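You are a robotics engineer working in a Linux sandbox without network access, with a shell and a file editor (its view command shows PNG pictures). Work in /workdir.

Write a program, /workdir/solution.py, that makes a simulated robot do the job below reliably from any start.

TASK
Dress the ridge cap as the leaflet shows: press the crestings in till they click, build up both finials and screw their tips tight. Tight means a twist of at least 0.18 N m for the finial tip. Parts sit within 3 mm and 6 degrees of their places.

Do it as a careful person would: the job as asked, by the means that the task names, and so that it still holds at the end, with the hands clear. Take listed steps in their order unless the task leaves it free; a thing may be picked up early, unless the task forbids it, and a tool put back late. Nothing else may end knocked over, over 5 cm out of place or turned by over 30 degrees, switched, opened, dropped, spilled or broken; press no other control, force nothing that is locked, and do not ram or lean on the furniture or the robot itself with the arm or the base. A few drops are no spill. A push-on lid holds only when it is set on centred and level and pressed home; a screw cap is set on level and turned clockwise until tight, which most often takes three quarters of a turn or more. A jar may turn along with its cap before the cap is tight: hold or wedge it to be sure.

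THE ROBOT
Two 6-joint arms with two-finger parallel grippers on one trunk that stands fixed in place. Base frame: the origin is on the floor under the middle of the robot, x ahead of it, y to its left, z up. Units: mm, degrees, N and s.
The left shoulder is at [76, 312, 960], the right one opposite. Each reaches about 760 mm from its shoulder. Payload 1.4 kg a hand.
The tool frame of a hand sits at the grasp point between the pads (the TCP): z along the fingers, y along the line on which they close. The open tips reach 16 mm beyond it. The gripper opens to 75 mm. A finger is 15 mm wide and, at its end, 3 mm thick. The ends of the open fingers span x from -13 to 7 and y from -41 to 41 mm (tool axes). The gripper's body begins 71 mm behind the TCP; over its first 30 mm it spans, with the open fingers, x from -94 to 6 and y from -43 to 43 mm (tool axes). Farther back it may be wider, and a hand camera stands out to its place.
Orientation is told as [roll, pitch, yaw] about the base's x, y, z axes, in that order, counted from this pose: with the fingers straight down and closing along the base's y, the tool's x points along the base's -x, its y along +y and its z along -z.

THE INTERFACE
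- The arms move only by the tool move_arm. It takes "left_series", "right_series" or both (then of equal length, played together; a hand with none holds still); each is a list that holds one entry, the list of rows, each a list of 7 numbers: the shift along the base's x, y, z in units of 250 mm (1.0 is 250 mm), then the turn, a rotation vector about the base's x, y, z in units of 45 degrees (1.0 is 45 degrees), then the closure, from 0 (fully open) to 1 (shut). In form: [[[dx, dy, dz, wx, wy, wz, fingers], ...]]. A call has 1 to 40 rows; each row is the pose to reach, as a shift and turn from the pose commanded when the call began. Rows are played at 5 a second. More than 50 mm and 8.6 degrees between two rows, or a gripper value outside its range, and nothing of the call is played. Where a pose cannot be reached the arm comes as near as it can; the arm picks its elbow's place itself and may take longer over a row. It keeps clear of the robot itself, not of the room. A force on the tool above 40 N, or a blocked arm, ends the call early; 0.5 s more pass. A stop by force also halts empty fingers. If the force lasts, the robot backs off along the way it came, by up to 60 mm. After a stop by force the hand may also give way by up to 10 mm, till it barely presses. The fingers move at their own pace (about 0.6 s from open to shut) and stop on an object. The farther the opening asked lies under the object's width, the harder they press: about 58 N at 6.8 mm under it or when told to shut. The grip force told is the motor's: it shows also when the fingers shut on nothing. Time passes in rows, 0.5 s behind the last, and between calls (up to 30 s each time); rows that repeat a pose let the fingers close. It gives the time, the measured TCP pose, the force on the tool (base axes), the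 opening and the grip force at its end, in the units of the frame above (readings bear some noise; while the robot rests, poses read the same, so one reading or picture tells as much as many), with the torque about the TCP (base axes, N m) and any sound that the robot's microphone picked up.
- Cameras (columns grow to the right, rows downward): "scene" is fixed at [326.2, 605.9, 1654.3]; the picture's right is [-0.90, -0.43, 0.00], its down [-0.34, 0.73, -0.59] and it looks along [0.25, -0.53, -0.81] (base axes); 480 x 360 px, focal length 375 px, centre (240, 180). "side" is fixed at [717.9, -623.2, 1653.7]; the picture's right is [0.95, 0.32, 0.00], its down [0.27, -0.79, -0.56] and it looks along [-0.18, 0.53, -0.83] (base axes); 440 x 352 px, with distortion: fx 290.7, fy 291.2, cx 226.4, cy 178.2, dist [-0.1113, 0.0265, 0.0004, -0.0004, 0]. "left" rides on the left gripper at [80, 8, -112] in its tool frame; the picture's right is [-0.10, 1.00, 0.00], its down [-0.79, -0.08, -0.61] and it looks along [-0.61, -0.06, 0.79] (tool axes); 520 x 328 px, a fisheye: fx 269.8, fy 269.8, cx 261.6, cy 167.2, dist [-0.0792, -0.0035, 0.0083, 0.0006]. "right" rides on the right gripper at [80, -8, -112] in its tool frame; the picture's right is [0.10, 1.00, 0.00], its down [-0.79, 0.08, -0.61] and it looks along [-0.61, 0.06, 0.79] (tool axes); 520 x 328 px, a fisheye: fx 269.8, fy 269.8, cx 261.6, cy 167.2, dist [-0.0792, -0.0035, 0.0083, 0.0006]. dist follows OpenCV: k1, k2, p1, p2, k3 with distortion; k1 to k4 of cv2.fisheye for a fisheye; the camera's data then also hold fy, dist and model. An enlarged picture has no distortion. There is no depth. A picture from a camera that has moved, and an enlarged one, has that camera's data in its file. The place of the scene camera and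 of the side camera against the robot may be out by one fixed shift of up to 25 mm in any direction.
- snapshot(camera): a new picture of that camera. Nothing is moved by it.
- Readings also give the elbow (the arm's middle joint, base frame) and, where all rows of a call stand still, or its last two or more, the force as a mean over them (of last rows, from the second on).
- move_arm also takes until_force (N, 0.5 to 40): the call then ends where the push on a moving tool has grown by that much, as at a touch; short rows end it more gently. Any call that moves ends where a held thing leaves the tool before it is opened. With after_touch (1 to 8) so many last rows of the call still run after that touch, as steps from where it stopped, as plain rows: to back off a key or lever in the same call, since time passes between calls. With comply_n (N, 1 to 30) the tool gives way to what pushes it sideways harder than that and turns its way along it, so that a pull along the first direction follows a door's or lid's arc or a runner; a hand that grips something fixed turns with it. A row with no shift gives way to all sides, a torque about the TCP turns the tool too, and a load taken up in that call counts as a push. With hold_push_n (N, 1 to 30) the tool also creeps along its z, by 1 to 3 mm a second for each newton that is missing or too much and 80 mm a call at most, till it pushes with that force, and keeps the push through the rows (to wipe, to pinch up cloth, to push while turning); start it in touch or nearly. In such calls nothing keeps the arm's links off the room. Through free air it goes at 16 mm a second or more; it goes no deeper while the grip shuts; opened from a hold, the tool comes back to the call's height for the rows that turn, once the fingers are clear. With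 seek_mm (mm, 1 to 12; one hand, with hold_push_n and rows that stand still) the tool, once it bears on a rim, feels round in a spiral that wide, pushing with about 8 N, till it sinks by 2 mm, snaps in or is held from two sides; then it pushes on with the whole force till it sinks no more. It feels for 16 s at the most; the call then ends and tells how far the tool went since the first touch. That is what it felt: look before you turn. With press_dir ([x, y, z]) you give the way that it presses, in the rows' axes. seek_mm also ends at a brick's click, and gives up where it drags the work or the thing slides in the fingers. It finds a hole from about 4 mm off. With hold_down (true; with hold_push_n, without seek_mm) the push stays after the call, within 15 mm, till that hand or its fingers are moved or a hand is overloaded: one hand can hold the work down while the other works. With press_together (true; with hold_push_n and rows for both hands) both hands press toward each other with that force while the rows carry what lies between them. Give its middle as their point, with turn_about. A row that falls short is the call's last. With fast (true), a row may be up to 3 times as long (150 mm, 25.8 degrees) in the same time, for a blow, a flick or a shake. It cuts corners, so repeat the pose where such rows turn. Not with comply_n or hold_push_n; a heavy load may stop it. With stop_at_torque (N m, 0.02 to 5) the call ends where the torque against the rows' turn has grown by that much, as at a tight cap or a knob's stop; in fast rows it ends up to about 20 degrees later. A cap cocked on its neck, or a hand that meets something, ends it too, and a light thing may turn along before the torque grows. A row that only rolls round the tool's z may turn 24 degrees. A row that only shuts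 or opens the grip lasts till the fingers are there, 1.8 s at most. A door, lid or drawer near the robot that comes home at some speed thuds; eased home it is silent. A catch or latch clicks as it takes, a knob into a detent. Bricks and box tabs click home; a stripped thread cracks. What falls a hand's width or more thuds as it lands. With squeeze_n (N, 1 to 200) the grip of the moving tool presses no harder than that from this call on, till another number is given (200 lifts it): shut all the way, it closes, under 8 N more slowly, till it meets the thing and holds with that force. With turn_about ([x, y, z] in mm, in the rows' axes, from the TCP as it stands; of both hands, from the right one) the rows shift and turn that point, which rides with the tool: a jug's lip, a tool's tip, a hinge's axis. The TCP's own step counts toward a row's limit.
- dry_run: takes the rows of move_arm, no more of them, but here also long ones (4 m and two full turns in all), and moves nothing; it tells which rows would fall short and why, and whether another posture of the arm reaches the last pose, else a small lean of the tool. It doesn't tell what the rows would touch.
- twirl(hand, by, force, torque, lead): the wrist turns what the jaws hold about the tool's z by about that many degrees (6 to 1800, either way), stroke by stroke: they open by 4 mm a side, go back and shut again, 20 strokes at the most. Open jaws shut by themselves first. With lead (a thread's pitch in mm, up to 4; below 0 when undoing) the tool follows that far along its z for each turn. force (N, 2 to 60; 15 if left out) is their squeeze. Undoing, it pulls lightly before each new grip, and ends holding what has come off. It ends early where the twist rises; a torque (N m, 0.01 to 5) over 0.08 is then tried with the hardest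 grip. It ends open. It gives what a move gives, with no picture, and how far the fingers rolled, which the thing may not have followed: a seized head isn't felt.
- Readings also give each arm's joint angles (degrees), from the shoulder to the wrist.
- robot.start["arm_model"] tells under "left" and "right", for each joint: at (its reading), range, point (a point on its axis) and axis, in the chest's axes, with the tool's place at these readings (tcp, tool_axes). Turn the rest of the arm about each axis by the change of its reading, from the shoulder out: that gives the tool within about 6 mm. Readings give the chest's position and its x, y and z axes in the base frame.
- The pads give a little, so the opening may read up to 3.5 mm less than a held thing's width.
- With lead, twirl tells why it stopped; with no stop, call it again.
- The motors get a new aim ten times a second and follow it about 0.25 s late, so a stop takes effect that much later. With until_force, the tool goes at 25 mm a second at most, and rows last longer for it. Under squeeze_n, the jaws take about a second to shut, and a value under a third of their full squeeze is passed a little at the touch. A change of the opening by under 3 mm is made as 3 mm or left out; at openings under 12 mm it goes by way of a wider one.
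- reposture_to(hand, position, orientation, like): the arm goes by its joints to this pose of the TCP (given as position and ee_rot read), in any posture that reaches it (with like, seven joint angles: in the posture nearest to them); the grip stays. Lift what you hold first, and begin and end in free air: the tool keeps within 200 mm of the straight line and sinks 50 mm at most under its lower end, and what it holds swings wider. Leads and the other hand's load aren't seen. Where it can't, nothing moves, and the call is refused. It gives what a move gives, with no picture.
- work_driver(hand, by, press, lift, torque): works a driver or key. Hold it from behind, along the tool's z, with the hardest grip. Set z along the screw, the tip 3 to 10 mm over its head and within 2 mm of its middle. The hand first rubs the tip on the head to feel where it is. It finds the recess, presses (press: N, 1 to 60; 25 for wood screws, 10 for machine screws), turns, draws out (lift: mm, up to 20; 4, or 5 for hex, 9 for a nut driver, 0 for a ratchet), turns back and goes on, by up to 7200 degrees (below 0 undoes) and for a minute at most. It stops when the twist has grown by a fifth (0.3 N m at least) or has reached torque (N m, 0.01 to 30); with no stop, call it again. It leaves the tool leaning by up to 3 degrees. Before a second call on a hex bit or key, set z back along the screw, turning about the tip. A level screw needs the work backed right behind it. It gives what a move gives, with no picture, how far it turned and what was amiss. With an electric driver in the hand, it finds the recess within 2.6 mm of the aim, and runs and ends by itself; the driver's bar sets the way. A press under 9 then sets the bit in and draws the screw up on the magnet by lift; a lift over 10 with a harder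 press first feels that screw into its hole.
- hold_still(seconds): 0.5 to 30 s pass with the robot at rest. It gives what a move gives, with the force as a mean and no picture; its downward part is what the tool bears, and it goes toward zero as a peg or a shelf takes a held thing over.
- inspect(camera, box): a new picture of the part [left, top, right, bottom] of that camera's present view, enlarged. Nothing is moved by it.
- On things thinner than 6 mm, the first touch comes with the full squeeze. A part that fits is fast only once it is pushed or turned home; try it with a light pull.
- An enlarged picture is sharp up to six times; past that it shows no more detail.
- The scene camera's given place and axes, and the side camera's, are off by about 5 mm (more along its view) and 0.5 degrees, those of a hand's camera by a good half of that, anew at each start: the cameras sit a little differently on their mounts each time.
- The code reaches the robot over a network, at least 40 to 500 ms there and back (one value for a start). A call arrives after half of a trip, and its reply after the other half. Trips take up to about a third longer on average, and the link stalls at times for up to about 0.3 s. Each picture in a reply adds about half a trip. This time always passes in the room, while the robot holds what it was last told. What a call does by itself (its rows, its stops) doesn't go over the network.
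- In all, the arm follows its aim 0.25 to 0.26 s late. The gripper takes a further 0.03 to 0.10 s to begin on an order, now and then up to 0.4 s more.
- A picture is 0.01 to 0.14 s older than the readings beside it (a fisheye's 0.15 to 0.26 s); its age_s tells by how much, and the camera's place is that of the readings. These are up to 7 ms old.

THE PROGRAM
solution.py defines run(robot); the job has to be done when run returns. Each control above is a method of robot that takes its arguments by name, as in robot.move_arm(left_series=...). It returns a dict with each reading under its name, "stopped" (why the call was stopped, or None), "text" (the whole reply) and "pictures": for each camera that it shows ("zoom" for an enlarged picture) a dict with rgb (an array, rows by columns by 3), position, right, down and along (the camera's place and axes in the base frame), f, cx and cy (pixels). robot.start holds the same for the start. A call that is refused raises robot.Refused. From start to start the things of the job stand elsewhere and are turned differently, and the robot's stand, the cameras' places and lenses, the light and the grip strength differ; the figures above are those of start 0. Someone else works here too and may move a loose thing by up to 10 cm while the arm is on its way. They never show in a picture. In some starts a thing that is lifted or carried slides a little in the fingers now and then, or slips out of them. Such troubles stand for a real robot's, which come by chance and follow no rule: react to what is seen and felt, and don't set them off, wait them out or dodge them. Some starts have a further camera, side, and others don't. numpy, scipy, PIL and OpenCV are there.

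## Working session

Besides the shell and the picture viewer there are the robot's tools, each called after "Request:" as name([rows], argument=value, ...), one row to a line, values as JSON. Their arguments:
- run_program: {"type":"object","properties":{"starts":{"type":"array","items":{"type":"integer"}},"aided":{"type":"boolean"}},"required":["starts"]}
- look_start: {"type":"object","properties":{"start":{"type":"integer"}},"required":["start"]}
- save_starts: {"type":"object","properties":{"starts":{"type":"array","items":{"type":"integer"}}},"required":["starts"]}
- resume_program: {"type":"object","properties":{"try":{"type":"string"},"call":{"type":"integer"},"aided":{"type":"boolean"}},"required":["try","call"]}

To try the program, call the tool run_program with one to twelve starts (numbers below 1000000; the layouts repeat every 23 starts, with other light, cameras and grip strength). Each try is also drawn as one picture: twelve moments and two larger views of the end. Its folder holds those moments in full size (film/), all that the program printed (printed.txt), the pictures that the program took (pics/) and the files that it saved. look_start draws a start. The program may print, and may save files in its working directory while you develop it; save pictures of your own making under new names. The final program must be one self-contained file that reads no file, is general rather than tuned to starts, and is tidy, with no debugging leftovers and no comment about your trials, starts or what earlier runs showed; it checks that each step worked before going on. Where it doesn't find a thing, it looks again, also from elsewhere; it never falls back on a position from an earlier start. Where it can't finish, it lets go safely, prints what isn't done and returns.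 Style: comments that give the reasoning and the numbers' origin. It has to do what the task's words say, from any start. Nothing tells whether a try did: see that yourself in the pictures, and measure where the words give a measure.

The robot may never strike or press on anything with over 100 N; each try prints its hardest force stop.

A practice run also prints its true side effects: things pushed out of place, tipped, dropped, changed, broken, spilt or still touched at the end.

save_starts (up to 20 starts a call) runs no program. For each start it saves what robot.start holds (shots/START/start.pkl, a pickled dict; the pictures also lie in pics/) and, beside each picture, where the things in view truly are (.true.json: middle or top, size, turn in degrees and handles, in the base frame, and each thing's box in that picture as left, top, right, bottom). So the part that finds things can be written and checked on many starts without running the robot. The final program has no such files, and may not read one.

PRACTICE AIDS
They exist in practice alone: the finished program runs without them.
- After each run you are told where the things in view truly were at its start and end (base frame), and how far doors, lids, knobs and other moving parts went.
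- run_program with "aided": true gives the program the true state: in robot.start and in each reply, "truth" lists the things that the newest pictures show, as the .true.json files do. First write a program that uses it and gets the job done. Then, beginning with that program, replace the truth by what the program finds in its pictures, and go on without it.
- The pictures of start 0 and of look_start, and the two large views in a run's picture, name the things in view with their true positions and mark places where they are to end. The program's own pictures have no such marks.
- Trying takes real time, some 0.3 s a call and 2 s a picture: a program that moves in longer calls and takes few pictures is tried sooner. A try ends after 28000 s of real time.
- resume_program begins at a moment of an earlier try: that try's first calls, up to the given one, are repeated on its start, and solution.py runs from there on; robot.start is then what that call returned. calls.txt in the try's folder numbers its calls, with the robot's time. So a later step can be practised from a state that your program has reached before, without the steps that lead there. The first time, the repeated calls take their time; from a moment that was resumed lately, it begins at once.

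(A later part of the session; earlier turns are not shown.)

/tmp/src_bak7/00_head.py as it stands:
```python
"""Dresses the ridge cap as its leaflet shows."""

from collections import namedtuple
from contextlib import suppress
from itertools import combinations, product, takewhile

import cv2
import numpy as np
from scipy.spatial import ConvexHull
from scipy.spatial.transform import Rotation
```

```bash
cd /workdir; W=135 ./E 059 "TROUBLE|Error|DROPPED|STOOD|STANDUP|TURNING|thud" 26 | sed "s/'yaw', //g; s/'tilt', //g" | head -110
```

```text
== runs/059_start139
[88 133s] DROPPED left pedestal [491.16 410.15 790.57]
[96 144s] STANDUP pedestal [504.74 436.12 766.21] axis [-0.34 -0.86 -0.39] ([503, 426, 758], -29, 111) 0.74
[96 156s] TURNING 4.3 take (50, 70) put (35, 70) [457. 162.] tilt 28 12s
[139 223s] STOOD [([478, -451, 758], -119, 0), ([463, 163, 758], 0, 0)]
[165 259s] DROPPED right pedestal [ 487.26 -504.98 789.2 ]
[173 271s] STOOD [([463, 163, 758], 0, 0), ([575, -444, 763], 116, 14)]
[221 326s] DROPPED right pedestal [ 469.33 -541.74 791.23]
[232 363s] TROUBLE the pedestal isn't in the hand
[232 363s] STANDUP pedestal [481.39 118.19 769.21] axis [ 0.44 -0.81 -0.38] ([498, 113, 758], 37, 111) 0.83
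[232 378s] TURNING 10.1 take (35, -110) put (50, -35) [448. 28.] tilt 55 14s
[284 455s] STOOD [([457, 21, 758], 52, 0)]
[319 497s] DROPPED left tip [562.5 480.54 791.42]
[327 509s] STANDUP tip [620.06 445.34 756.27] axis [-0.82 -0.57 -0.11] ([592, 430, 750], -50, 99) 0.81
[327 522s] TURNING 2.4 take (50, 30) put (35, 70) [457. 162.] tilt 12 13s
[373 592s] STOOD [([468, 165, 779], -40, 0), ([468, 165, 779], -40, 0)]
[399 631s] DROPPED right globe [ 547.45 -522.34 791.52]
[436 680s] STANDUP globe [ 549.7 -526.14 740.25] axis [-0. 0. 1.] ([560, -520, 762], 3, 90) 0.66
[466 732s] TURNING 4.1 take (35, 90) put (50, 10) [ 467. -228.] tilt 26 20s
[502 792s] STANDUP globe [ 474.39 -229.33 740.49] axis [ 0. -0. 1.] ([482, -225, 762], -102, 0) 0.66
[507 810s] TURNING 0.6 take (25, -10) put (5, -120) [ 449. -527.] tilt 177 12s
[541 858s] STANDUP globe [ 449.04 -528.93 740.09] axis [ 0. -0. 1.] ([463, -526, 763], 147, 39) 0.66
[573 887s] STOOD [([581, 378, 762], 124, 0), ([463, -526, 763], 147, 39)]
== runs/059_start140
[88 132s] DROPPED left pedestal [478.49 459.73 790.24]
[96 143s] STOOD [([504, -464, 758], -99, 0), ([455, 416, 758], -168, 0)]
[128 177s] DROPPED right pedestal [ 468.98 -541.45 790.86]
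[146 201s] STANDUP pedestal [ 513.73 -573.77 765.74] axis [-0.81 -0.47 -0.36] ([507, -576, 758], 163, 111) 0.70
[146 216s] TURNING 4.8 take (35, -150) put (45, -40) [ 446. -624.] tilt 31 16s
[193 283s] STOOD [([455, 416, 758], -168, 0), ([475, -632, 758], 161, 0)]
[221 314s] DROPPED left pedestal [578.97 433.95 791.37]
[264 382s] DROPPED again
[276 398s] STANDUP pedestal [496.43 455.5 765.68] axis [ 0.78 -0.51 -0.36] ([491, 454, 758], -114, 111) 0.72
[276 411s] TURNING 7.9 take (40, -250) put (35, -245) [465. 496.] tilt 51 13s
[297 432s] TROUBLE the pedestal isn't in the hand
[306 444s] STANDUP pedestal [530.22 368.4 765.33] axis [ 0.75 0.56 -0.36] ([526, 386, 758], 169, 111) 0.82
[306 456s] TURNING 12.3 take (10, -10) put (25, -240) [477. 537.] tilt 100 12s
[358 522s] STANDUP pedestal [484.46 535.71 765.75] axis [-0.9 0.24 -0.35] ([448, 547, 758], -62, 111) 0.73
[358 535s] TURNING 5.5 take (35, -210) put (45, 70) [466. 485.] tilt 34 13s
[397 592s] STOOD [([475, -632, 758], 161, 0), ([467, 502, 758], 92, 0)]
[423 622s] DROPPED right pedestal [ 507.63 -470.8 790.12]
[466 686s] DROPPED again
[479 704s] STANDUP pedestal [ 501.9 -553.12 766.16] axis [ 0.85 0.39 -0.36] ([527, -541, 758], -54, 111) 0.74
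[479 727s] TURNING 8.7 take (35, 70) put (45, -40) [ 446. -624.] tilt 54 23s
[529 791s] STOOD [([467, 502, 758], 92, 0), ([467, -622, 758], -159, 0)]
[559 826s] DROPPED left tip [473.04 376.3 793.37]
[571 840s] STANDUP tip [454.61 390.16 756.01] axis [-0.14 0.98 -0.15] ([431, 434, 750], 34, 99) 0.88
[571 855s] TURNING 3.7 take (35, -250) put (50, 15) [518. 423.] tilt 18 15s
[612 906s] STOOD [([506, 435, 779], -141, 0), ([506, 435, 779], -141, 0)]
== runs/059_start141
[90 144s] DROPPED left pedestal [496.36 549.17 789.52]
[108 168s] STANDUP pedestal [511.24 577.31 765.68] axis [-0.14 -0.92 -0.36] ([520, 563, 758], -17, 111) 0.74
[108 186s] TURNING 8.5 take (50, 80) put (15, -235) [476. 595.] tilt 46 17s
[156 260s] STOOD [([462, -432, 758], -73, 0), ([497, 585, 758], 58, 0)]
[182 292s] DROPPED right pedestal [ 478.34 -532.84 789.67]
[199 315s] STANDUP pedestal [ 459.64 -551.48 765.59] axis [ 0.93 0.05 -0.36] ([488, -547, 758], -78, 111) 0.62
[199 337s] TURNING 11 take (35, -120) put (20, 5) [ 448. -628.] tilt 102 22s
[249 408s] STANDUP pedestal [ 422.58 -633.84 765.62] axis [-0.43 0.83 -0.36] ([425, -615, 758], 36, 111) 0.71
[249 423s] TURNING 5.5 take (50, -60) put (30, -125) [ 450. -580.] tilt 31 15s
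[299 499s] STOOD [([497, 585, 758], 58, 0), ([471, -563, 758], -56, 0)]
[324 537s] DROPPED left pedestal [467.47 376.76 790.28]
[379 615s] DROPPED again
[391 632s] STANDUP pedestal [509.17 558.31 765.55] axis [ 0.84 0.4 -0.36] ([537, 569, 758], -106, 111) 0.85
[391 645s] TURNING 12.5 take (20, 70) put (40, -55) [450. 579.] tilt 96 12s
[406 666s] TROUBLE the pedestal isn't in the hand
[421 689s] STANDUP pedestal [523.94 577.94 765.84] axis [ 0.93 0.07 -0.36] ([554, 584, 758], -127, 111) 0.80
[421 713s] TURNING 12.4 take (30, 80) put (15, -50) [450. 629.] tilt 114 24s
[450 766s] EXTRA {'heard': 'thud, thud'}
[511 838s] STOOD [([471, -563, 758], -56, 0)]
[565 900s] DROPPED right pedestal [ 494.79 -557.16 790.59]
[637 991s] DROPPED again
[696 1055s] STANDUP pedestal [ 466.13 -534.64 765.55] axis [ 0.68 -0.64 -0.35] ([488, -542, 758], 88, 111) 0.77
[696 1067s] TURNING 12.1 take (45, 50) put (30, -80) [ 502. -606.] tilt 109 12s
[789 1186s] STANDUP pedestal [ 514.56 -602.56 767.03] axis [-0.9 -0.23 -0.36] ([510, -603, 758], -34, 111) 0.83
[789 1199s] TURNING 5.3 take (35, -150) put (45, -80) [ 501. -604.] tilt 35 13s
[880 1330s] STOOD [([518, -610, 758], -66, 0)]
== runs/059_start143
[102 147s] DROPPED left pedestal [544.2 533.2 790.52]
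[117 169s] STANDUP pedestal [563.09 506.67 765.6 ] axis [-0.32 0.88 -0.34] ([574, 525, 758], -153, 111) 0.75
[117 184s] TURNING 6.3 take (50, -40) put (35, -110) [453. 151.] tilt 39 14s
[168 258s] STOOD [([503, -408, 758], -110, 0), ([471, 164, 758], 145, 0)]
[193 286s] DROPPED right pedestal [ 565.89 -479.12 791.99]
[210 312s] STANDUP pedestal [ 616.14 -420.84 765.19] axis [-0.92 -0.15 -0.35] ([601, -424, 758], -124, 111) 0.66
[210 330s] TURNING 6.8 take (50, -20) put (30, -125) [ 450. -580.] tilt 42 18s
[269 414s] STOOD [([471, 164, 758], 145, 0), ([453, -563, 758], -151, 0)]
[298 449s] DROPPED left pedestal [479.07 459.33 791.2 ]
[345 516s] DROPPED again
[359 537s] STANDUP pedestal [514.66 510.46 765.18] axis [ 0.82 0.44 -0.36] ([541, 520, 758], -21, 111) 0.82
[359 551s] TURNING 12.2 take (10, -230) put (35, -110) [453. 151.] tilt 104 14s
[386 629s] TROUBLE the left arm is held up
[412 673s] STANDUP pedestal [518.73 504.15 766.11] axis [ 0.77 0.52 -0.37] ([546, 516, 758], -13, 111) 0.94
[412 686s] TURNING 12.1 take (40, -50) put (25, 70) [456. 161.] tilt 104 13s
[466 776s] STANDUP pedestal [460.28 143.05 765.59] axis [-0.82 0.45 -0.36] ([454, 154, 758], 69, 111) 0.72
[466 790s] TURNING 3.9 take (50, -30) put (35, -60) [453. 520.] tilt 26 13s
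[519 864s] STOOD [([453, -563, 758], -151, 0), ([471, 531, 758], 4, 0)]
[546 893s] DROPPED right pedestal [ 535.65 -478.75 792.19]
[600 968s] DROPPED again
[617 990s] STANDUP pedestal [ 560.67 -481.18 765.44] axis [ 0.84 -0.4 -0.36] ([575, -488, 758], -105, 111) 0.85
[617 1006s] TURNING 12.3 take (40, 40) put (15, -80) [ 532. -215.] tilt 119 15s
[654 1063s] STANDUP pedestal [ 537.35 -233.52 765.41] axis [-0.91 -0.22 -0.35] ([524, -236, 758], 144, 111) 0.69
[654 1077s] TURNING 9 take (35, -10) put (35, -125) [ 450. -580.] tilt 47 14s
[717 1156s] STOOD [([471, 531, 758], 4, 0), ([454, -583, 758], -102, 0)]
[743 1188s] DROPPED left tip [491.99 409.8 790.54]
== runs/059_start147
[86 137s] DROPPED left pedestal [521.58 508.79 791.22]
[100 158s] STANDUP pedestal [546.34 521.02 765.51] axis [-0.16 -0.92 -0.35] ([552, 506, 758], -3, 111) 0.70
[100 172s] TURNING 6.4 take (25, -90) put (45, -60) [550. 173.] tilt 42 14s
[142 239s] STOOD [([459, -445, 758], -93, 0), ([568, 166, 758], 23, 0)]
[169 274s] DROPPED right pedestal [ 488.81 -411.36 789.36]
[177 285s] STOOD [([568, 166, 758], 23, 0), ([499, -462, 758], -4, 0)]
```

```bash
cd /workdir; ls; wc -l src/*.py; cat build.sh; cat E; cat F
```

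```text
E
F
L
__pycache__
build.sh
pics
runs
shots
solution.py
src
start0
tools
v
    19 src/00_head.py
   174 src/10_geometry.py
   117 src/20_shapes.py
   137 src/30_pictures.py
    82 src/40_belief.py
   276 src/50_arm.py
   213 src/60_eyes.py
    80 src/65_room.py
   307 src/70_survey.py
   211 src/75_plans.py
   491 src/80_skills.py
    14 src/90_job.py
  2121 total
#!/bin/sh
# usage: build.sh [dev files...]
cd /workdir
if [ $# -gt 0 ]; then (echo "import os; os.environ['OMP_NUM_THREADS']=os.environ['OPENBLAS_NUM_THREADS']='1'"; cat src/*.py tools/hooks.py "$@") > solution.py; else cat src/*.py > solution.py; fi
python3 -m py_compile solution.py
#!/bin/sh
# events of a run: E 034_start1 [pattern] [max lines]   (034 alone: all its starts)
cd /workdir; D=runs/$1; [ -d $D ] || D=$(ls -d runs/$1_start*)
for d in $D; do echo "== $d"; grep -E "${2:-TROUBLE|Error|thud}" $d/log.txt | sed 's/TRUE//; s/  */ /g; s/\.0\b//g; s/; the commanded pose is now the measured one//' | cut -c1-${W:-150} | head -${3:-30}; done 2>&1 | head -120
#!/bin/sh
# F run from to [width]
grep -v "  sync\|  fit\|CHECKP" /workdir/runs/$1/log.txt | sed 's/  */ /g; s/\.0\b//g; s/; the commanded pose is now the measured one//' | awk -F'[][ ]' -v a=$2 -v b=$3 '$2>=a && $2<=b' | cut -c1-${4:-170} | head -50
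```

```bash
cd /workdir; cat src/00_head.py src/75_plans.py
```

```text
"""Dresses the ridge cap as its leaflet shows.

The order is the leaflet's: lilies, clovers and rings into the slots from the middle outward, then
on each rod hood, washer, pedestal, globe, collar and tip.

The motors' readings miss the true hand by more than the slots and bores allow. So the hand cameras
do the measuring: the outlines of the ridge, the parts and the fingers are fitted to the edges in
their pictures, and each fit corrects one joint estimate of the arms' errors and the things' poses.
Every grip, entry and seat is checked by a picture, the fingers' opening, a click or the twist.
"""

from collections import namedtuple
from contextlib import suppress
from itertools import combinations, product, takewhile

import cv2
import numpy as np
from scipy.spatial import ConvexHull
from scipy.spatial.transform import Rotation

# ---------------------------------------------------------------- choosing how to hold a part

# How high on the part the pads' middle is set, how wide the part is there, and by how much the
# fingers open beyond that. The fingertips' corners lie about 9 mm below the pads' middle, and so
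# just clear the table, the hood's slope, the lily's curls and the clover's lower leaves.
Grip = namedtuple("Grip", "height width spare")
GRIPS = dict(lily=Grip(59.5, 21.8, 12), clover=Grip(55, 22, 10), ring=Grip(26, 37, 12),
             hood=Grip(52, 33.6, 16), washer=Grip(10, 34.2, 16), pedestal=Grip(37, 27.4, 16),
             globe=Grip(23, 48.2, 14), collar=Grip(10.5, 34.2, 16), tip=Grip(12.5, 28.2, 16),
             knob=Grip(71.7, 9.4, 20),      # a tip by its top, where knob and taper both bear
             foot=Grip(10, 48.2, 16))       # a fallen pedestal where it is widest
LETTING_GO = 5.0     # mm by which the fingers open to let a part go
AWKWARD = 3.5        # a plan that costs more than this is worth making room for
RAKING = 45.0        # mm by which a hood that is too far to grip is drawn nearer

Plan = namedtuple("Plan", "cost arm part take put")


def place_of(kind, end):
    """Where the leaflet puts a part on the ridge, toward one end (1 or -1)."""
    if kind in CRESTINGS:
        return standing(end * (CRESTINGS.index(kind) + 0.5) * SLOT_PITCH, 0, RIDGE_TOP)
    below = FINIAL[:FINIAL.index(kind)]
    return standing(end * ROD_X, 0, PLATE_TOP + sum(HEIGHT[other] for other in below), 90 - 90 * end)


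def entry_of(kind):
    """How high a part is over its place when its lower end comes to the slot or the rod."""
    return TENON if kind in CRESTINGS else ROD_TOP - place_of(kind, 1)[2, 3]


def holding(kind, lean, bearing):
    """The tool's pose in the frame of the part that it holds."""
    R = hand_axes(lean, bearing)
    return pose(GRIPS[kind].height * UP - R @ PAD, R)


def shortfall(value, least, ample):
    """0 for an ample value, rising to 1 at the least that will do, and endless below that."""
    return np.inf if value < least else (max(ample - value, 0) / (ample - least)) ** 2


def strain(arm, T):
    """How awkward a pose is. The elbow is straight at a reading of 14 degrees. Under 50 the arm
    trembles as it moves, and under 29 it can't be set to a millimetre at all."""
    if arm.beyond_reach(T):
        return np.inf
    q, miss = arm.joints_for(T, arm.zero)
    if miss > 0.5:
        return np.inf
    return (shortfall(arm.room_in_joints(np.r_[q[:2], 90, q[3:]]), 3, 15) + 2 * shortfall(q[2], 29, 62)
            + 0.05 * ((q[4] - 90) / 30) ** 2)


def stance_cost(arm, tool, width, rise, cloud):
    """How awkward and cramped it is for the hand to stand there, that far open, and to rise."""
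    cost = strain(arm, tool) + strain(arm, raised(tool, rise))
    if cost < np.inf:
        fingers, body = gaps(arm, tool, width, cloud)
        cost += shortfall(fingers, 0, 8) + 2 * shortfall(body, 3, 18)
    return cost


def outward(arm, T):
    """The bearing, in the frame of an upright part at T, that leads away from the shoulder."""
    return heading(T[:3, 3] - arm.points[0]) - heading(T[:3, 0])


def stances(arm, kind, T, lean, width, rise, cloud):
    """The cost of each bearing, in the part's frame, from which the hand can hold the part at T
    and rise with it."""
    costs = {bearing: stance_cost(arm, T @ holding(kind, lean, bearing), width, rise, cloud)
             for bearing in ((-90, 90) if kind in CRESTINGS else range(0, 360, 10))
             if abs(wrap(bearing - outward(arm, T))) < 80}
    return {bearing: cost for bearing, cost in costs.items() if cost < np.inf}


def longest_stroke(arm, T, cloud):
    """The hand's poses, 8 degrees apart and in the frame of a tip at T, along the longest
    clockwise arc that it can make with ease."""
    def easy(hand):
        return stance_cost(arm, T @ hand, GRIPS["tip"].width + GRIPS["tip"].spare, 0, cloud) < 1.3

    def sweep(lean, angles):
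        return list(takewhile(easy, (holding("tip", lean, outward(arm, T) + a) for a in angles)))

    return max((sweep(lean, range(4, 70, 8))[::-1] + sweep(lean, range(-4, -70, -8))
                for lean in (55, 60, 65, 70)), key=len)


def plans(arm, part, goal, cloud):
    """Ways to take a part and bring it to its goal with the same lean of the hand.

    Only the hood has a front, so only it must be held from the same side at both ends. From more
    than 125 degrees round, its cone would hide the flat end that shows how it is turned.
    """
    kind, grip = part.kind, GRIPS[part.kind]
    for lean in np.arange(30, 70, 2.5):
        takes = stances(arm, kind, upright(part.at()), lean, grip.width + grip.spare, 15, cloud)
        puts = takes and stances(arm, kind, goal, lean, grip.width + LETTING_GO, entry_of(kind) + 6, cloud)
        for a, b in product(takes, puts):
            if a == b or kind != "hood":
                blind = 3 * shortfall(180 - abs(wrap(a)), 55, 75) if kind == "hood" else 0
                yield Plan(takes[a] + puts[b] + blind + 0.01 * lean, arm, part,
                           holding(kind, lean, a), holding(kind, lean, b))


def cheapest(options):
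    """Of options that begin with their cost, the best one that will do at all."""
    return min((option for option in options if option[0] < np.inf), key=lambda option: option[0], default=None)


def holds(arm, part, grip, lean, cloud):
    """Plans for just lifting a finial's part by one of the GRIPS."""
    T, width = upright(part.at()), GRIPS[grip].width + GRIPS[grip].spare
    for swing in range(-45, 46, 5):
        hand = holding(grip, lean, outward(arm, T) + swing)
        yield Plan(stance_cost(arm, T @ hand, width, 15, cloud), arm, part, hand, hand)


def easiest_hold(arm, part, cloud):
    return cheapest(plan for lean in np.arange(35, 70, 2.5) for plan in holds(arm, part, part.kind, lean, cloud))


def turnings(arm, part, grip, axis, spots, cloud):
    """Ways to take a part at one lean of the hand and set it on a spot at another, which brings its
    axis nearer to the vertical: the cost, the plan for taking it and the hand's pose at the spot.

    Leaning back by more than 35 degrees, the gripper's body would meet the table. Turning by more
    than 130 (a trace of -0.3), the wrist might go the wrong way round.
    """
    def easy(tools):
        width = GRIPS[grip].width + GRIPS[grip].spare
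        costs = ((stance_cost(arm, tool, width, 15, cloud), tool) for tool in tools)
        return [(cost, tool) for cost, tool in costs if cost < AWKWARD]

    def left_to_do(axis, put):
        if part.kind == "globe":      # it keeps any tilt, and its two ends are alike
            return np.degrees(np.arccos(0.999 * abs(axis[2]))) / 7
        if (tilt := np.degrees(np.arccos(0.999 * axis[2]))) < STEADY[part.kind]:
            return tilt / 7
        # It will fall over again; with its top toward the shoulder it can then be stood up.
        return 15 + axis @ (put[:3, 3] - arm.points[0]) / 100

    T, leans = upright(part.at()), range(-35, 61, 5)
    place = pose(apply(T, GRIPS[grip].height * UP) - GRIPS[grip].height * UP)
    puts = easy(spot @ holding(grip, *way) for (_, spot), *way in product(spots, leans, range(-90, 91, 45)))
    for cost, take in easy(place @ holding(grip, *way) for way in product(leans, range(0, 360, 10))):
        plan = Plan(cost, arm, part, *2 * [inverse(T) @ take])
        for more, put in puts:
            swing = put[:3, :3] @ take[:3, :3].T
            if np.trace(swing) > -0.3:
                yield cost + more + left_to_do(swing @ axis, put), plan, put


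def hooks(arm, hood, hand, cloud):
    """Plans for raking a hood nearer with a tip that the hand holds by its knob, from the tip's -x.

    Tilted outward, the tip reaches some 35 mm beyond the pads, and the 45 degree shoulder of its
    foot stands about upright. The waist over that shoulder is laid 5 mm behind the neck's far edge.
    """
    T = upright(hood.at())
    for tilt, swing in product((40, 45, 50, 55), range(-20, 21, 5)):
        frame = standing(0, 0, HEIGHT["hood"], outward(arm, T) + swing)
        start = (frame @ pose((GRIPS["hood"].width / 2 + 5, 0, 0), turn((0, -tilt, 0)))
                 @ pose((8.6, 0, -19.9)) @ hand)
        back = pose(-RAKING * frame[:3, 0])
        cost = sum(stance_cost(arm, T @ tool, 0, 25, cloud) for tool in (start, back @ start))
        room = gap_to(BOUNDS["hood"], apply(inverse(T @ back), cloud))
        yield Plan(cost + shortfall(room, 0, 10) + ((tilt - 50) / 15) ** 2, arm, hood, start, back @ start)


def easiest_raking(arm, hood, tip, cloud):
    """The cost of raking a hood nearer, and the plans for taking the tip and for hooking with it."""
    options = []
    for lean in range(20, 50, 5):
        take = cheapest(holds(arm, tip, "knob", lean, cloud))
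        take = take and take._replace(put=holding("knob", lean, 0))
        hook = take and cheapest(hooks(arm, hood, take.put, cloud))
        options += [(take.cost + hook.cost, take, hook)] if hook else []
    return cheapest(options)


def free_spots(arm, kind, goal, visited, cloud):
    """Costs and poses, facing away from the shoulder, of places where a part can wait for its goal.

    It should keep away from where the camera will hang, 137 mm behind the fingers, when the hand
    comes to the visited places from the shoulder's side or 25 degrees off it.
    """
    shoulder = arm.points[0] * (1, 1, 0)
    visited = np.array(visited) * (1, 1, 0)
    cameras = np.vstack([visited - 137 * unit(visited - shoulder) @ turn((0, 0, a)) for a in (-25, 0, 25)])
    size = np.linalg.norm(SHAPES[kind].corners[:, :2], axis=1).max()
    for radius, bearing in product(range(420, 700, 30), range(-50, 51, 5)):
        place = shoulder + turn((0, 0, bearing)) @ (radius, 0, 0)
        room = np.linalg.norm(cloud[:, :2] - place[:2], axis=1).min() - size
        if room >= 15 and on_work_area(place, size + 20):
            cost = (shortfall(room, 10, 40) + np.linalg.norm(place[:2] - goal[:2, 3]) / 400
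                    + np.exp(-np.square(cameras - place).sum(1) / (size + 30) ** 2).sum())
            yield cost, standing(*place[:2], TABLE, bearing)


def settings(arm, part, spots, goal, cloud):
    """Costs and poses at which the part in the hand can be stood on the spots. A hood should face
    the shoulder there as it will at its goal."""
    hand, grip = inverse(part.at()), GRIPS[part.kind]
    for (cost, spot), swing in product(spots, range(-40, 41, 20)):
        T = spot @ standing(0, 0, 0, swing + 90 - heading(hand[:3, 1]))
        askew = wrap(outward(arm, T) - outward(arm, goal)) / 60 if part.kind == "hood" else 0
        yield cost + askew ** 2 + stance_cost(arm, T @ hand, grip.width + grip.spare, 15, cloud), T
```

```bash
cd /workdir; cat src/80_skills.py
```

```text
# ---------------------------------------------------------------- handling a part

STROKES = 45         # about twice as many as the thread's 5.6 turns take
ATTEMPTS = 6         # at each place


class Fitter(Bench):
    """Takes the parts and fits them."""

    # ------------------------------------------------------------ taking and setting down

    def sight(self, plan, proof):
        """Makes sure, by that share of its outline, that the part is where the plan has it."""
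        part, planned = plan.part, plan.part.at()
        if self.look(plan.arm, part.spot()).proof[part] < proof:
            self.forget(part)
            raise Trouble(f"the {part.kind} isn't where it was")
        change = inverse(planned) @ part.at()
        if np.linalg.norm(change[:3, 3]) > 15 or np.linalg.norm(turn_of(change)) > 15:
            raise Trouble(f"the {part.kind} has moved")

    def take(self, plan, proof, grip=None):
        """Grips a part and lifts it."""
        arm, part, grip = plan.arm, plan.part, GRIPS[grip or plan.part.kind]

        def stance(rise=0):
            return raised(upright(part.at()) @ plan.take, rise)

        # The fingertips stay 15 mm over the part till it has been seen to be still there.
        top = apply(part.at(), part.shape.corners)[:, 2].max()
        self.travel(arm, stance(top - apply(stance(), PAD)[2] + 24), grip.width + grip.spare)
        part.doubt(2, 0.5, 0.3, 2)
        self.sight(plan, proof)
        arm.go(stance(6), step=8)
        for rise in (5, 0, 0, 0):
            self.sight(plan, proof)
            if arm.settle(stance(rise), PAD, (1.5, 1.5, 1.0, 1.5, 1.5, 1.5)) < 1.7 and rise == 0:
                break
        else:
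            raise Trouble(f"the hand doesn't come to rest at the {part.kind}")
        if part.kind in CRESTINGS:
            self.emptied.append(inverse(self.ridge.at()) @ stance() @ inverse(plan.put))
        arm.grip(0)
        # The jaws centre the part and square it up. A round or two-faced one counts as turned the
        # way in which it will be set down.
        off = inverse(arm.tool()) @ stance()
        off = nudge(np.r_[off[:3, 3], turn_of(off)] * (1, 0, 1, 0, 1, 0))
        part.put(off @ inverse(plan.put), 0.3, 0.3, 0.5, 0.5, holder=arm)
        part.may_slide(1.2, 1)
        arm.held, arm.gripped, arm.taken_at, arm.sounds = part, grip.width, arm.tool(), ""
        self.check_grip(arm)
        arm.go(raised(arm.tool(), 45), step=8, free=False, push=0.5 * UP)
        self.check_grip(arm)
        self.look(arm, part.spot(15))

    def let_go(self, arm):
        part, grip = arm.held, GRIPS[arm.held.kind]
        arm.rest()
        arm.grip(max(grip.width, arm.gripped) + (LETTING_GO if part.kind in CRESTINGS else grip.spare))
        arm.held = None

    def back_off(self, arm):
        """Draws the open hand back from a part, or straight up if something stands behind it."""
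        T = arm.tool()
        path = [pose(-35 * T[:3, 2]) @ T, pose(-60 * T[:3, 2] + 10 * UP) @ T]
        if min(gaps(arm, B, arm.width, self.cloud())[1] for B in path) < 10:
            path = [raised(T, 45)]
        arm.go(*path, step=8)

    def spots(self, arm, part, goal):
        visited = [thing.at()[:3, 3] for thing in self.loose()] + 2 * [goal[:3, 3]]
        return sorted(free_spots(arm, part.kind, goal, visited, self.cloud(part)), key=lambda spot: spot[0])

    def set_down(self, arm, tool=None):
        """Lets the finial's part that is in the hand go on the table: with the hand at the given
        pose, or on a free spot that is handy for this arm's rod, or else where it came from."""
        part, spot = arm.held, None
        if tool is None:
            goal = min((self.ridge.at() @ place_of(part.kind, end) for end in (1, -1)),
                       key=lambda T: np.linalg.norm(T[:3, 3] - arm.points[0]))
            spot = cheapest(settings(arm, part, self.spots(arm, part, goal), goal, self.cloud(part)))
            tool = arm.taken_at

        def stance(rise):
            return raised(spot[1] @ inverse(part.at()) if spot else tool, rise)

        self.travel(arm, stance(LEEWAY))
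        self.look(arm, part.spot(15))
        self.check_grip(arm)
        arm.go(stance(0), step=4, free=False, push=-UP)
        x, y, _ = apply(part.in_room(), HEIGHT[part.kind] / 2 * UP)
        yaw = heading(part.in_room()[:3, 0])
        self.let_go(arm)
        part.put(standing(x, y, TABLE, yaw), 3, 0.5, 0.2, 3)
        self.back_off(arm)
        self.look(arm, part.spot())
        # How a globe or a fallen part has come to rest remains to be seen.
        if part.kind == "globe":
            part.stands = False
        elif not part.stands:
            self.forget(part)

    def put_back(self, arm):
        """Returns the cresting that is in the hand to its rack."""
        part, slot = arm.held, self.emptied[-1]
        self.enter(arm, slot)
        arm.go(self.over(arm, slot, 0), step=4, free=False, push=-UP)
        self.let_go(arm)
        part.put(self.ridge.at() @ slot, 1, 1, 1, 1)
        self.back_off(arm)

    # ------------------------------------------------------------ making room

    def loose(self, *kinds):
        return [thing for thing in self.things if thing.loose and thing.kind in (kinds or FINIAL)]

    def nearest_first(self, T):
        return sorted(self.arms, key=lambda arm: np.linalg.norm(T[:3, 3] - arm.points[0]))

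    def choose(self, parts, goal):
        """The best way to fill a place, by the nearest arm and with the first part if that is easy."""
        best = None
        for part, arm in product(parts, self.nearest_first(goal)):
            best = cheapest([*plans(arm, part, goal, self.cloud(part)), *filter(None, [best])])
            if best and best.cost < 1.5:
                break
        return best

    def most_in_the_way(self, plan, goal=None):
        tools = [plan.part.at() @ plan.take] + ([] if goal is None else [goal @ plan.put])
        return max((other for other in self.loose() if other is not plan.part), default=plan.part,
                   key=lambda other: sum(stance_cost(plan.arm, T, OPEN, 0, apply(other.at(), CLOUDS[other.kind]))
                                         for T in tools))

    def rake(self, take, hook, proof):
        """Draws a hood nearer that stands beyond the fingertips' reach."""
        arm, tip, hood = take.arm, take.part, hook.part

        def stance(drawn, rise):
            tool = hood.at() @ between(hook.take, hook.put, drawn)
            return raised(tool @ inverse(take.put), rise) @ inverse(tip.at())

        self.take(take, proof, "knob")
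        # From the level hand only the neck is in view, so the hood is first seen from a steeper one.
        start = stance(0, 45)
        self.travel(arm, drawn_in(arm, pose(start[:3, 3], hand_axes(42, heading(start[:3, 2])))))
        self.sight(hook, proof)
        self.travel(arm, stance(0, 30))
        for _ in range(2):
            self.look(arm, hood.spot())
            arm.settle(stance(0, 20), apply(tip.at(), (0, 0, 20)), (2, 2, 3, 3, 3, 3))
        for drawn, rise in ((0, -2), (1, 0), (0.8, 5), (0.8, 35)):
            arm.go(stance(drawn, rise), step=4, free=False)
        hood.put(pose((stance(0.8, 0) - stance(0, 0))[:3, 3]) @ hood.at(), 15, 0.5, 0.2, 10)
        self.look(arm, hood.spot())

    def pick_up(self, part, proof, depth=3):
        """Takes up the part, or a tip with which it has raked it nearer, or else a neighbour that
        is in the way of that. Returns the arm, if any of this can be done."""
        arm, bare = self.nearest_first(part.at())[0], self.cloud(*self.loose())
        plan, tips = easiest_hold(arm, part, bare), self.loose("tip")
        if part.kind == "hood" and tips and not (plan and plan.cost < AWKWARD):
            tip = min(tips, key=lambda tip: np.linalg.norm(tip.at()[:3, 3] - arm.points[0]))
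            if raking := easiest_raking(arm, part, tip, self.cloud(part, tip)):
                self.rake(*raking[1:], proof)
                return arm
            plan = (easiest_raking(arm, part, tip, bare) or [None])[-1]
        elif hold := easiest_hold(arm, part, self.cloud(part)):
            self.take(hold, proof)
            return arm
        return plan and depth and self.pick_up(self.most_in_the_way(plan), proof, depth - 1)

    def make_way(self, part, goal, proof, itself):
        """Moves a neighbour that keeps the hand from a part or its goal, or else the part itself:
        nearer, or turned the better way."""
        bare = self.cloud(part, *self.loose())
        plan = not itself and cheapest(plans(self.nearest_first(goal)[0], part, goal, bare))
        if plan and plan.cost < AWKWARD:
            part = self.most_in_the_way(plan, goal)
        arm = part.kind in FINIAL and self.pick_up(part, proof)
        if arm:
            self.set_down(arm)
        return bool(arm)

    def find_bore(self, arm, globe):
        """The direction of a globe's bore. If no lookout shows its mouth, that is the one which is
        hidden best from all of them."""
        bores = unit(np.random.default_rng(0).normal(size=(3000, 3)))
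        scores = np.zeros(len(bores))
        for lookout in LOOKOUTS:
            self.travel(arm, beside(arm, *lookout), OPEN)
            look = self.look(arm, globe.spot())
            if look.seen[globe] > 60 and look.quality[globe] > LIKELY:
                scores += look.mouth_scores(globe, bores)
            if scores.max() > 0.12:
                break
        return bores[scores.argmax()]

    def stand_up(self, part, proof):
        """Turns a fallen part, or a globe that may have rolled, toward the upright.

        A globe drops onto a flat by itself once its bore is within 24 degrees of the vertical.
        """
        arm, axis = self.nearest_first(part.at())[0], part.at()[:3, 2]
        if part.kind == "globe":
            axis = self.find_bore(arm, part)
            part.stands = abs(axis[2]) > np.cos(np.radians(20))
        if not part.stands:
            grip = "foot" if part.kind == "pedestal" else part.kind
            spots = self.spots(arm, part, pose(arm.points[0]))[:5]
            turning = cheapest(turnings(arm, part, grip, axis, spots, self.cloud()))
            if not turning:
                raise Trouble(f"the {part.kind} has rolled out of reach")
            self.take(turning[1], proof, grip)
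            self.set_down(arm, turning[2])

    def stock(self, kind, goal, proof):
        """The loose parts of a kind, once they have been looked for and all stand upright."""
        for _ in range(8):
            self.search(kind, self.nearest_first(goal))
            fallen = [part for part in self.loose(kind) if not part.stands]
            if not fallen:
                return self.loose(kind)
            self.stand_up(fallen[0], proof)
        raise Trouble(f"the {kind} won't stand up")

    def fetch(self, kind, end, proof):
        """Gets a part into a hand that can fit it, and returns that arm."""
        for moves in range(5):
            goal = self.ridge.at() @ place_of(kind, end)
            parts = sorted(self.stock(kind, goal, proof),
                           key=lambda part: -end * (inverse(self.ridge.at()) @ part.at())[0, 3])
            if not parts:
                raise Trouble(f"no {kind} is to be seen")
            # A cresting that has slipped into its slot has to be taken again, to be pressed home.
            parts = [part for part in parts if np.linalg.norm((part.at() - goal)[:3, 3]) < 10] or parts
            plan = self.choose(parts, goal)
            if plan and plan.cost < AWKWARD or moves == 4:
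                break
            if not self.make_way(parts[0], goal, proof, itself=kind == "hood" and moves % 2 == 0):
                break
        if not plan:
            raise Trouble(f"the {kind} can't be reached")
        self.take(plan, proof)
        return plan.arm

    # ------------------------------------------------------------ fitting

    def over(self, arm, place, height):
        """The hand's pose with its part at that height over a place on the ridge."""
        return raised(self.ridge.at() @ place, height) @ inverse(arm.held.at())

    def off_place(self, thing, place):
        """How far a part is from a place on the ridge: along it, across it and upward."""
        return (inverse(self.ridge.at()) @ thing.in_room() - place)[:3, 3]

    def height(self, arm, place):
        self.check_grip(arm)
        return self.off_place(arm.held, place)[2]

    def line_up(self, arm, place, height, tolerance, half=35):
        """Looks and corrects till a picture shows the part's lower end over its place."""
        part = arm.held
        lower_end = (0, 0, part.shape.corners[:, 2].min())
        for _ in range(8):
            self.check_grip(arm)
            self.look(arm, (apply(part.in_room(), lower_end), half))
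            goal, point = self.over(arm, place, height), apply(part.at(), lower_end)
            if np.abs(arm.off_by(goal, point, tolerance)[0]).max() < 1:
                return
            arm.settle(goal, point, 0.8 * np.array(tolerance), tries=4)

    def enter(self, arm, place):
        """Brings the tenon into its slot, or the bore onto its rod."""
        part, entry = arm.held, entry_of(arm.held.kind)
        self.travel(arm, self.over(arm, place, entry + LEEWAY))
        self.check_grip(arm)
        self.look(arm, part.spot(20))
        for _ in range(5):
            arm.go(self.over(arm, place, entry + 7), step=5)
            self.line_up(arm, place, entry + 6, (1.1, 1.1, 3.5, 1.5, 1.5, 1.5))
            arm.go(self.over(arm, place, entry - 10), step=3, free=False)
            # The arm is so soft that the least rubbing stops it, so it may need a light push.
            for force in (1.5, 3) if part.kind in CRESTINGS else (1, 2):
                if self.height(arm, place) > entry - 7:
                    arm.follow([arm.joints_for(self.over(arm, place, entry - 10))[0]], free=False, push=-force * UP)
            if self.height(arm, place) < entry - 6:
                return
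        raise Trouble(f"the {part.kind} won't go in")

    def press(self, arm, place):
        """Presses a cresting straight down, harder each time, till it clicks.

        The aims that make a straight push lie 10 mm ahead of the hand for each newton, so it takes
        long rows to build it up. A push along a plain line would go sideways and tip the ridge.
        Some of the push is kept at the end, or the arm would spring up and draw the tenon out.
        """
        def clicked():
            return "snap" in arm.sounds or "click" in arm.sounds

        for force in (22, 27, 32, 37, 42):
            if not clicked():
                arm.follow(arm.line([self.over(arm, place, 2)], 3), free=False, push=-3 * UP)
                self.check_grip(arm)
            if not clicked():
                aims = [arm.q + arm.yield_under(-f * UP, arm.q) for f in (6, 6, force, force, force, 8, 5, 3)]
                arm.send(aims, [1] * len(aims), fast=True)
        if not clicked():
            raise Trouble(f"the {arm.held.kind} doesn't click")

    def lower(self, arm, place):
        """Slides a round part down its rod till it rests."""
        arm.go(self.over(arm, place, 0), step=8, free=False)
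        if self.height(arm, place) > 2:
            arm.follow([arm.joints_for(self.over(arm, place, 0))[0]], free=False, push=-1.5 * UP)
        if self.height(arm, place) > 12:
            raise Trouble(f"the {arm.held.kind} sticks on its rod")

    def lower_hood(self, arm, place):
        """Slides a hood down its rod and past the ridge's end.

        Its flat end has 1 mm to spare there, so it is set square, drawn outward against the rod and
        tilted away; where it still catches, it is turned to and fro. It goes in short stages: held
        up in a long one, the arm would tip the ridge.
        """
        top, neck = RIDGE_TOP - PLATE_TOP, pose(GRIPS["hood"].height * UP)
        arm.go(self.over(arm, place, top + 9), step=8, free=False)
        self.line_up(arm, place, top + 9, (2.5, 2.5, 5, 1, 1, 0.7), 70)
        push = 1.5 * (self.ridge.at() @ place)[:3, 0] - UP
        for tilt, twist in ((1.5, 0), (3, 0), (3, 3), (3, -3), (0, 0)):
            before = np.inf
            while 2.5 < (height := self.height(arm, place)) < before - 2:
                swing = neck @ pose(R=turn(np.multiply((0, -tilt, twist), min(height / top, 1)))) @ inverse(neck)
                arm.go(self.over(arm, place @ swing, max(height - 13, -3)), step=5, free=False, push=push)
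                before = height
        if self.height(arm, place) > 6:
            raise Trouble("the hood sticks on its rod")

    def screw(self, arm, tip, place):
        """Turns a tip down its thread, stroke by stroke, till it is tight."""
        width = GRIPS["tip"].width + GRIPS["tip"].spare
        stroke = longest_stroke(arm, upright(tip.at()), self.cloud(tip))

        def poses(hands):
            return [upright(tip.at()) @ hand for hand in hands]

        def nearest():
            return int(np.argmin([np.linalg.norm(turn_of(T @ inverse(arm.tool()))) for T in poses(stroke)]))

        def measure():
            self.belief.loosen(tip.slot, [0, 0, 1, 0, 0, 0])
            self.look(arm, (apply(tip.at(), (0, 0, 5)), 30))
            return self.off_place(tip, place)[2]

        for count in range(STROKES):
            arm.go(*poses(stroke[nearest()::-1]), step=50)
            if count % 3 == 0:
                measure()
            arm.settle(poses(stroke)[0], PAD, (2, 2, 1.5, 2, 2, 3), tries=3)
            arm.grip(0)
            if not arm.holding():
                arm.grip(width)
                self.forget(tip)
                raise Trouble("the tip isn't on its rod")
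            tight = (not arm.go(*poses(stroke[1:]), step=50, free=False, stop_at_torque=0.2)
                     and self.tighten(arm, poses(stroke[nearest():])))
            tip.guess = raised(tip.guess, -PITCH * 8 * nearest() / 360)
            if tight:
                arm.rest()
            arm.grip(width)
            if tight and measure() < 1.5:
                return
        raise Trouble("the tip doesn't get tight")

    def tighten(self, arm, arc):
        """Goes on along the arc in small steps, and tells whether the tip got tight.

        The joints' friction adds up to 0.11 N m to the reading, so 0.32 leaves more than the 0.18 asked.
        """
        firm = 0
        for A, B in zip(arc, arc[1:]):
            for share in (0.5, 1):
                arm.go(between(A, B, share), step=50, free=False)
                firm += arm.twist > 0.32
                if firm == 3 or arm.twist > 0.48:
                    return True
        return False

    def fitted(self, kind, end):
        return next((thing for thing in self.things
                     if thing.kind == kind and thing.fitted_to and thing.guess[0, 3] * end > 0), None)

    def seat(self, part, place):
        """Takes a part for sitting in its place. A tip first rests on the end of its rod."""
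        tip = part.kind == "tip"
        part.put(raised(place, THREAD * tip), 0.4, 2 if tip else 0.5, 0.3, 0.5, fitted_to=self.ridge)

    def confirm(self, arm, part):
        """Makes sure that a part shows in its place. White on white its outline may be faint; then
        it is viewed from the lookouts too, and must at least not turn up on the table."""
        part.credit = self.look(arm, part.spot(20)).proof[part]
        for lookout in LOOKOUTS:
            if part.fitted_to and part.credit < LIKELY:
                self.travel(arm, beside(arm, *lookout), OPEN)
                look = self.look(arm, part.spot(20))
                part.credit = max(part.credit, look.proof[part])
                self.discover(look)
        if part.fitted_to and part.credit < FAINT:
            self.forget(part)
        if not part.fitted_to:
            raise Trouble("a part isn't in its place")
        part.credit = 1.0

    def fit(self, kind, end, proof):
        place = place_of(kind, end)
        arm, part = self.nearest_first(self.ridge.at() @ place)[0], self.fitted(kind, end)
        if not part:
            arm = next((arm for arm in self.arms if arm.held), None) or self.fetch(kind, end, proof)
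            part = arm.held
            self.enter(arm, place)
            if kind in CRESTINGS:
                self.press(arm, place)
            elif kind == "hood":
                self.lower_hood(arm, place)
            else:
                self.lower(arm, place)
            self.let_go(arm)
            self.seat(part, place)
        if kind == "tip":
            self.screw(arm, part, place)
        self.back_off(arm)
        self.confirm(arm, part)
        self.park(arm)

    # ------------------------------------------------------------ when things go wrong

    def recover(self, arm, kind, end, attempt):
        """Brings a hand up clear. A part that has left it has to be found anew, unless it was over
        its place, and one that can't be fitted as it is held is set down."""
        place, part = place_of(kind, end), arm.held
        # What it has learnt of its friction while it was held up by something is worthless.
        arm.lead, arm.droop = FRICTION_LEAD, np.zeros(6)
        if not part:
            return
        at_place = (np.abs(self.off_place(part, place)) < (10, 10, entry_of(kind) + LEEWAY + 7)).all()
        if not arm.holding():
            self.let_go(arm)
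            if not at_place:
                self.dropped.add(part.kind)
                self.forget(part)
            elif kind in FINIAL:
                self.seat(part, place)
            else:
                part.put(self.ridge.at() @ place, 1, 2, 1, 1)
                self.back_off(arm)
            return
        if at_place:
            arm.go(self.over(arm, place, entry_of(kind) + LEEWAY), step=8, free=False, push=UP)
            part.may_slide(2, 6)
            if attempt > 1:
                self.reorient()
        # A globe may have turned in the fingers without that showing, and so may a part that keeps failing.
        if part.kind in FINIAL and (part.kind != kind or kind == "globe" or attempt == 3 or not part.stands
                                    or strain(arm, self.over(arm, place, 0)) > AWKWARD):
            self.set_down(arm)

    def fill(self, kind, end):
        """Fills one place on the ridge, trying again where a step fails."""
        for attempt in range(ATTEMPTS):
            try:
                for arm in self.arms if attempt else ():
                    self.recover(arm, kind, end, attempt)
                # A part that is found again where it seemed to be gone is just hard to make out.
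                return self.fit(kind, end, proof=FAINT if attempt else LIKELY)
            except self.mishaps as mishap:
                if attempt == ATTEMPTS - 1:
                    raise
                print(f"Trying again: {mishap}.")

    def withdraw(self):
        """Empties the hands as gently as it can, and takes them clear."""
        for arm in self.arms:
            with suppress(*self.mishaps):
                if arm.held:
                    (self.put_back if arm.held.kind in CRESTINGS else self.set_down)(arm)
            with suppress(*self.mishaps):
                if arm.held:
                    self.let_go(arm)
                    self.back_off(arm)
                self.park(arm)
```

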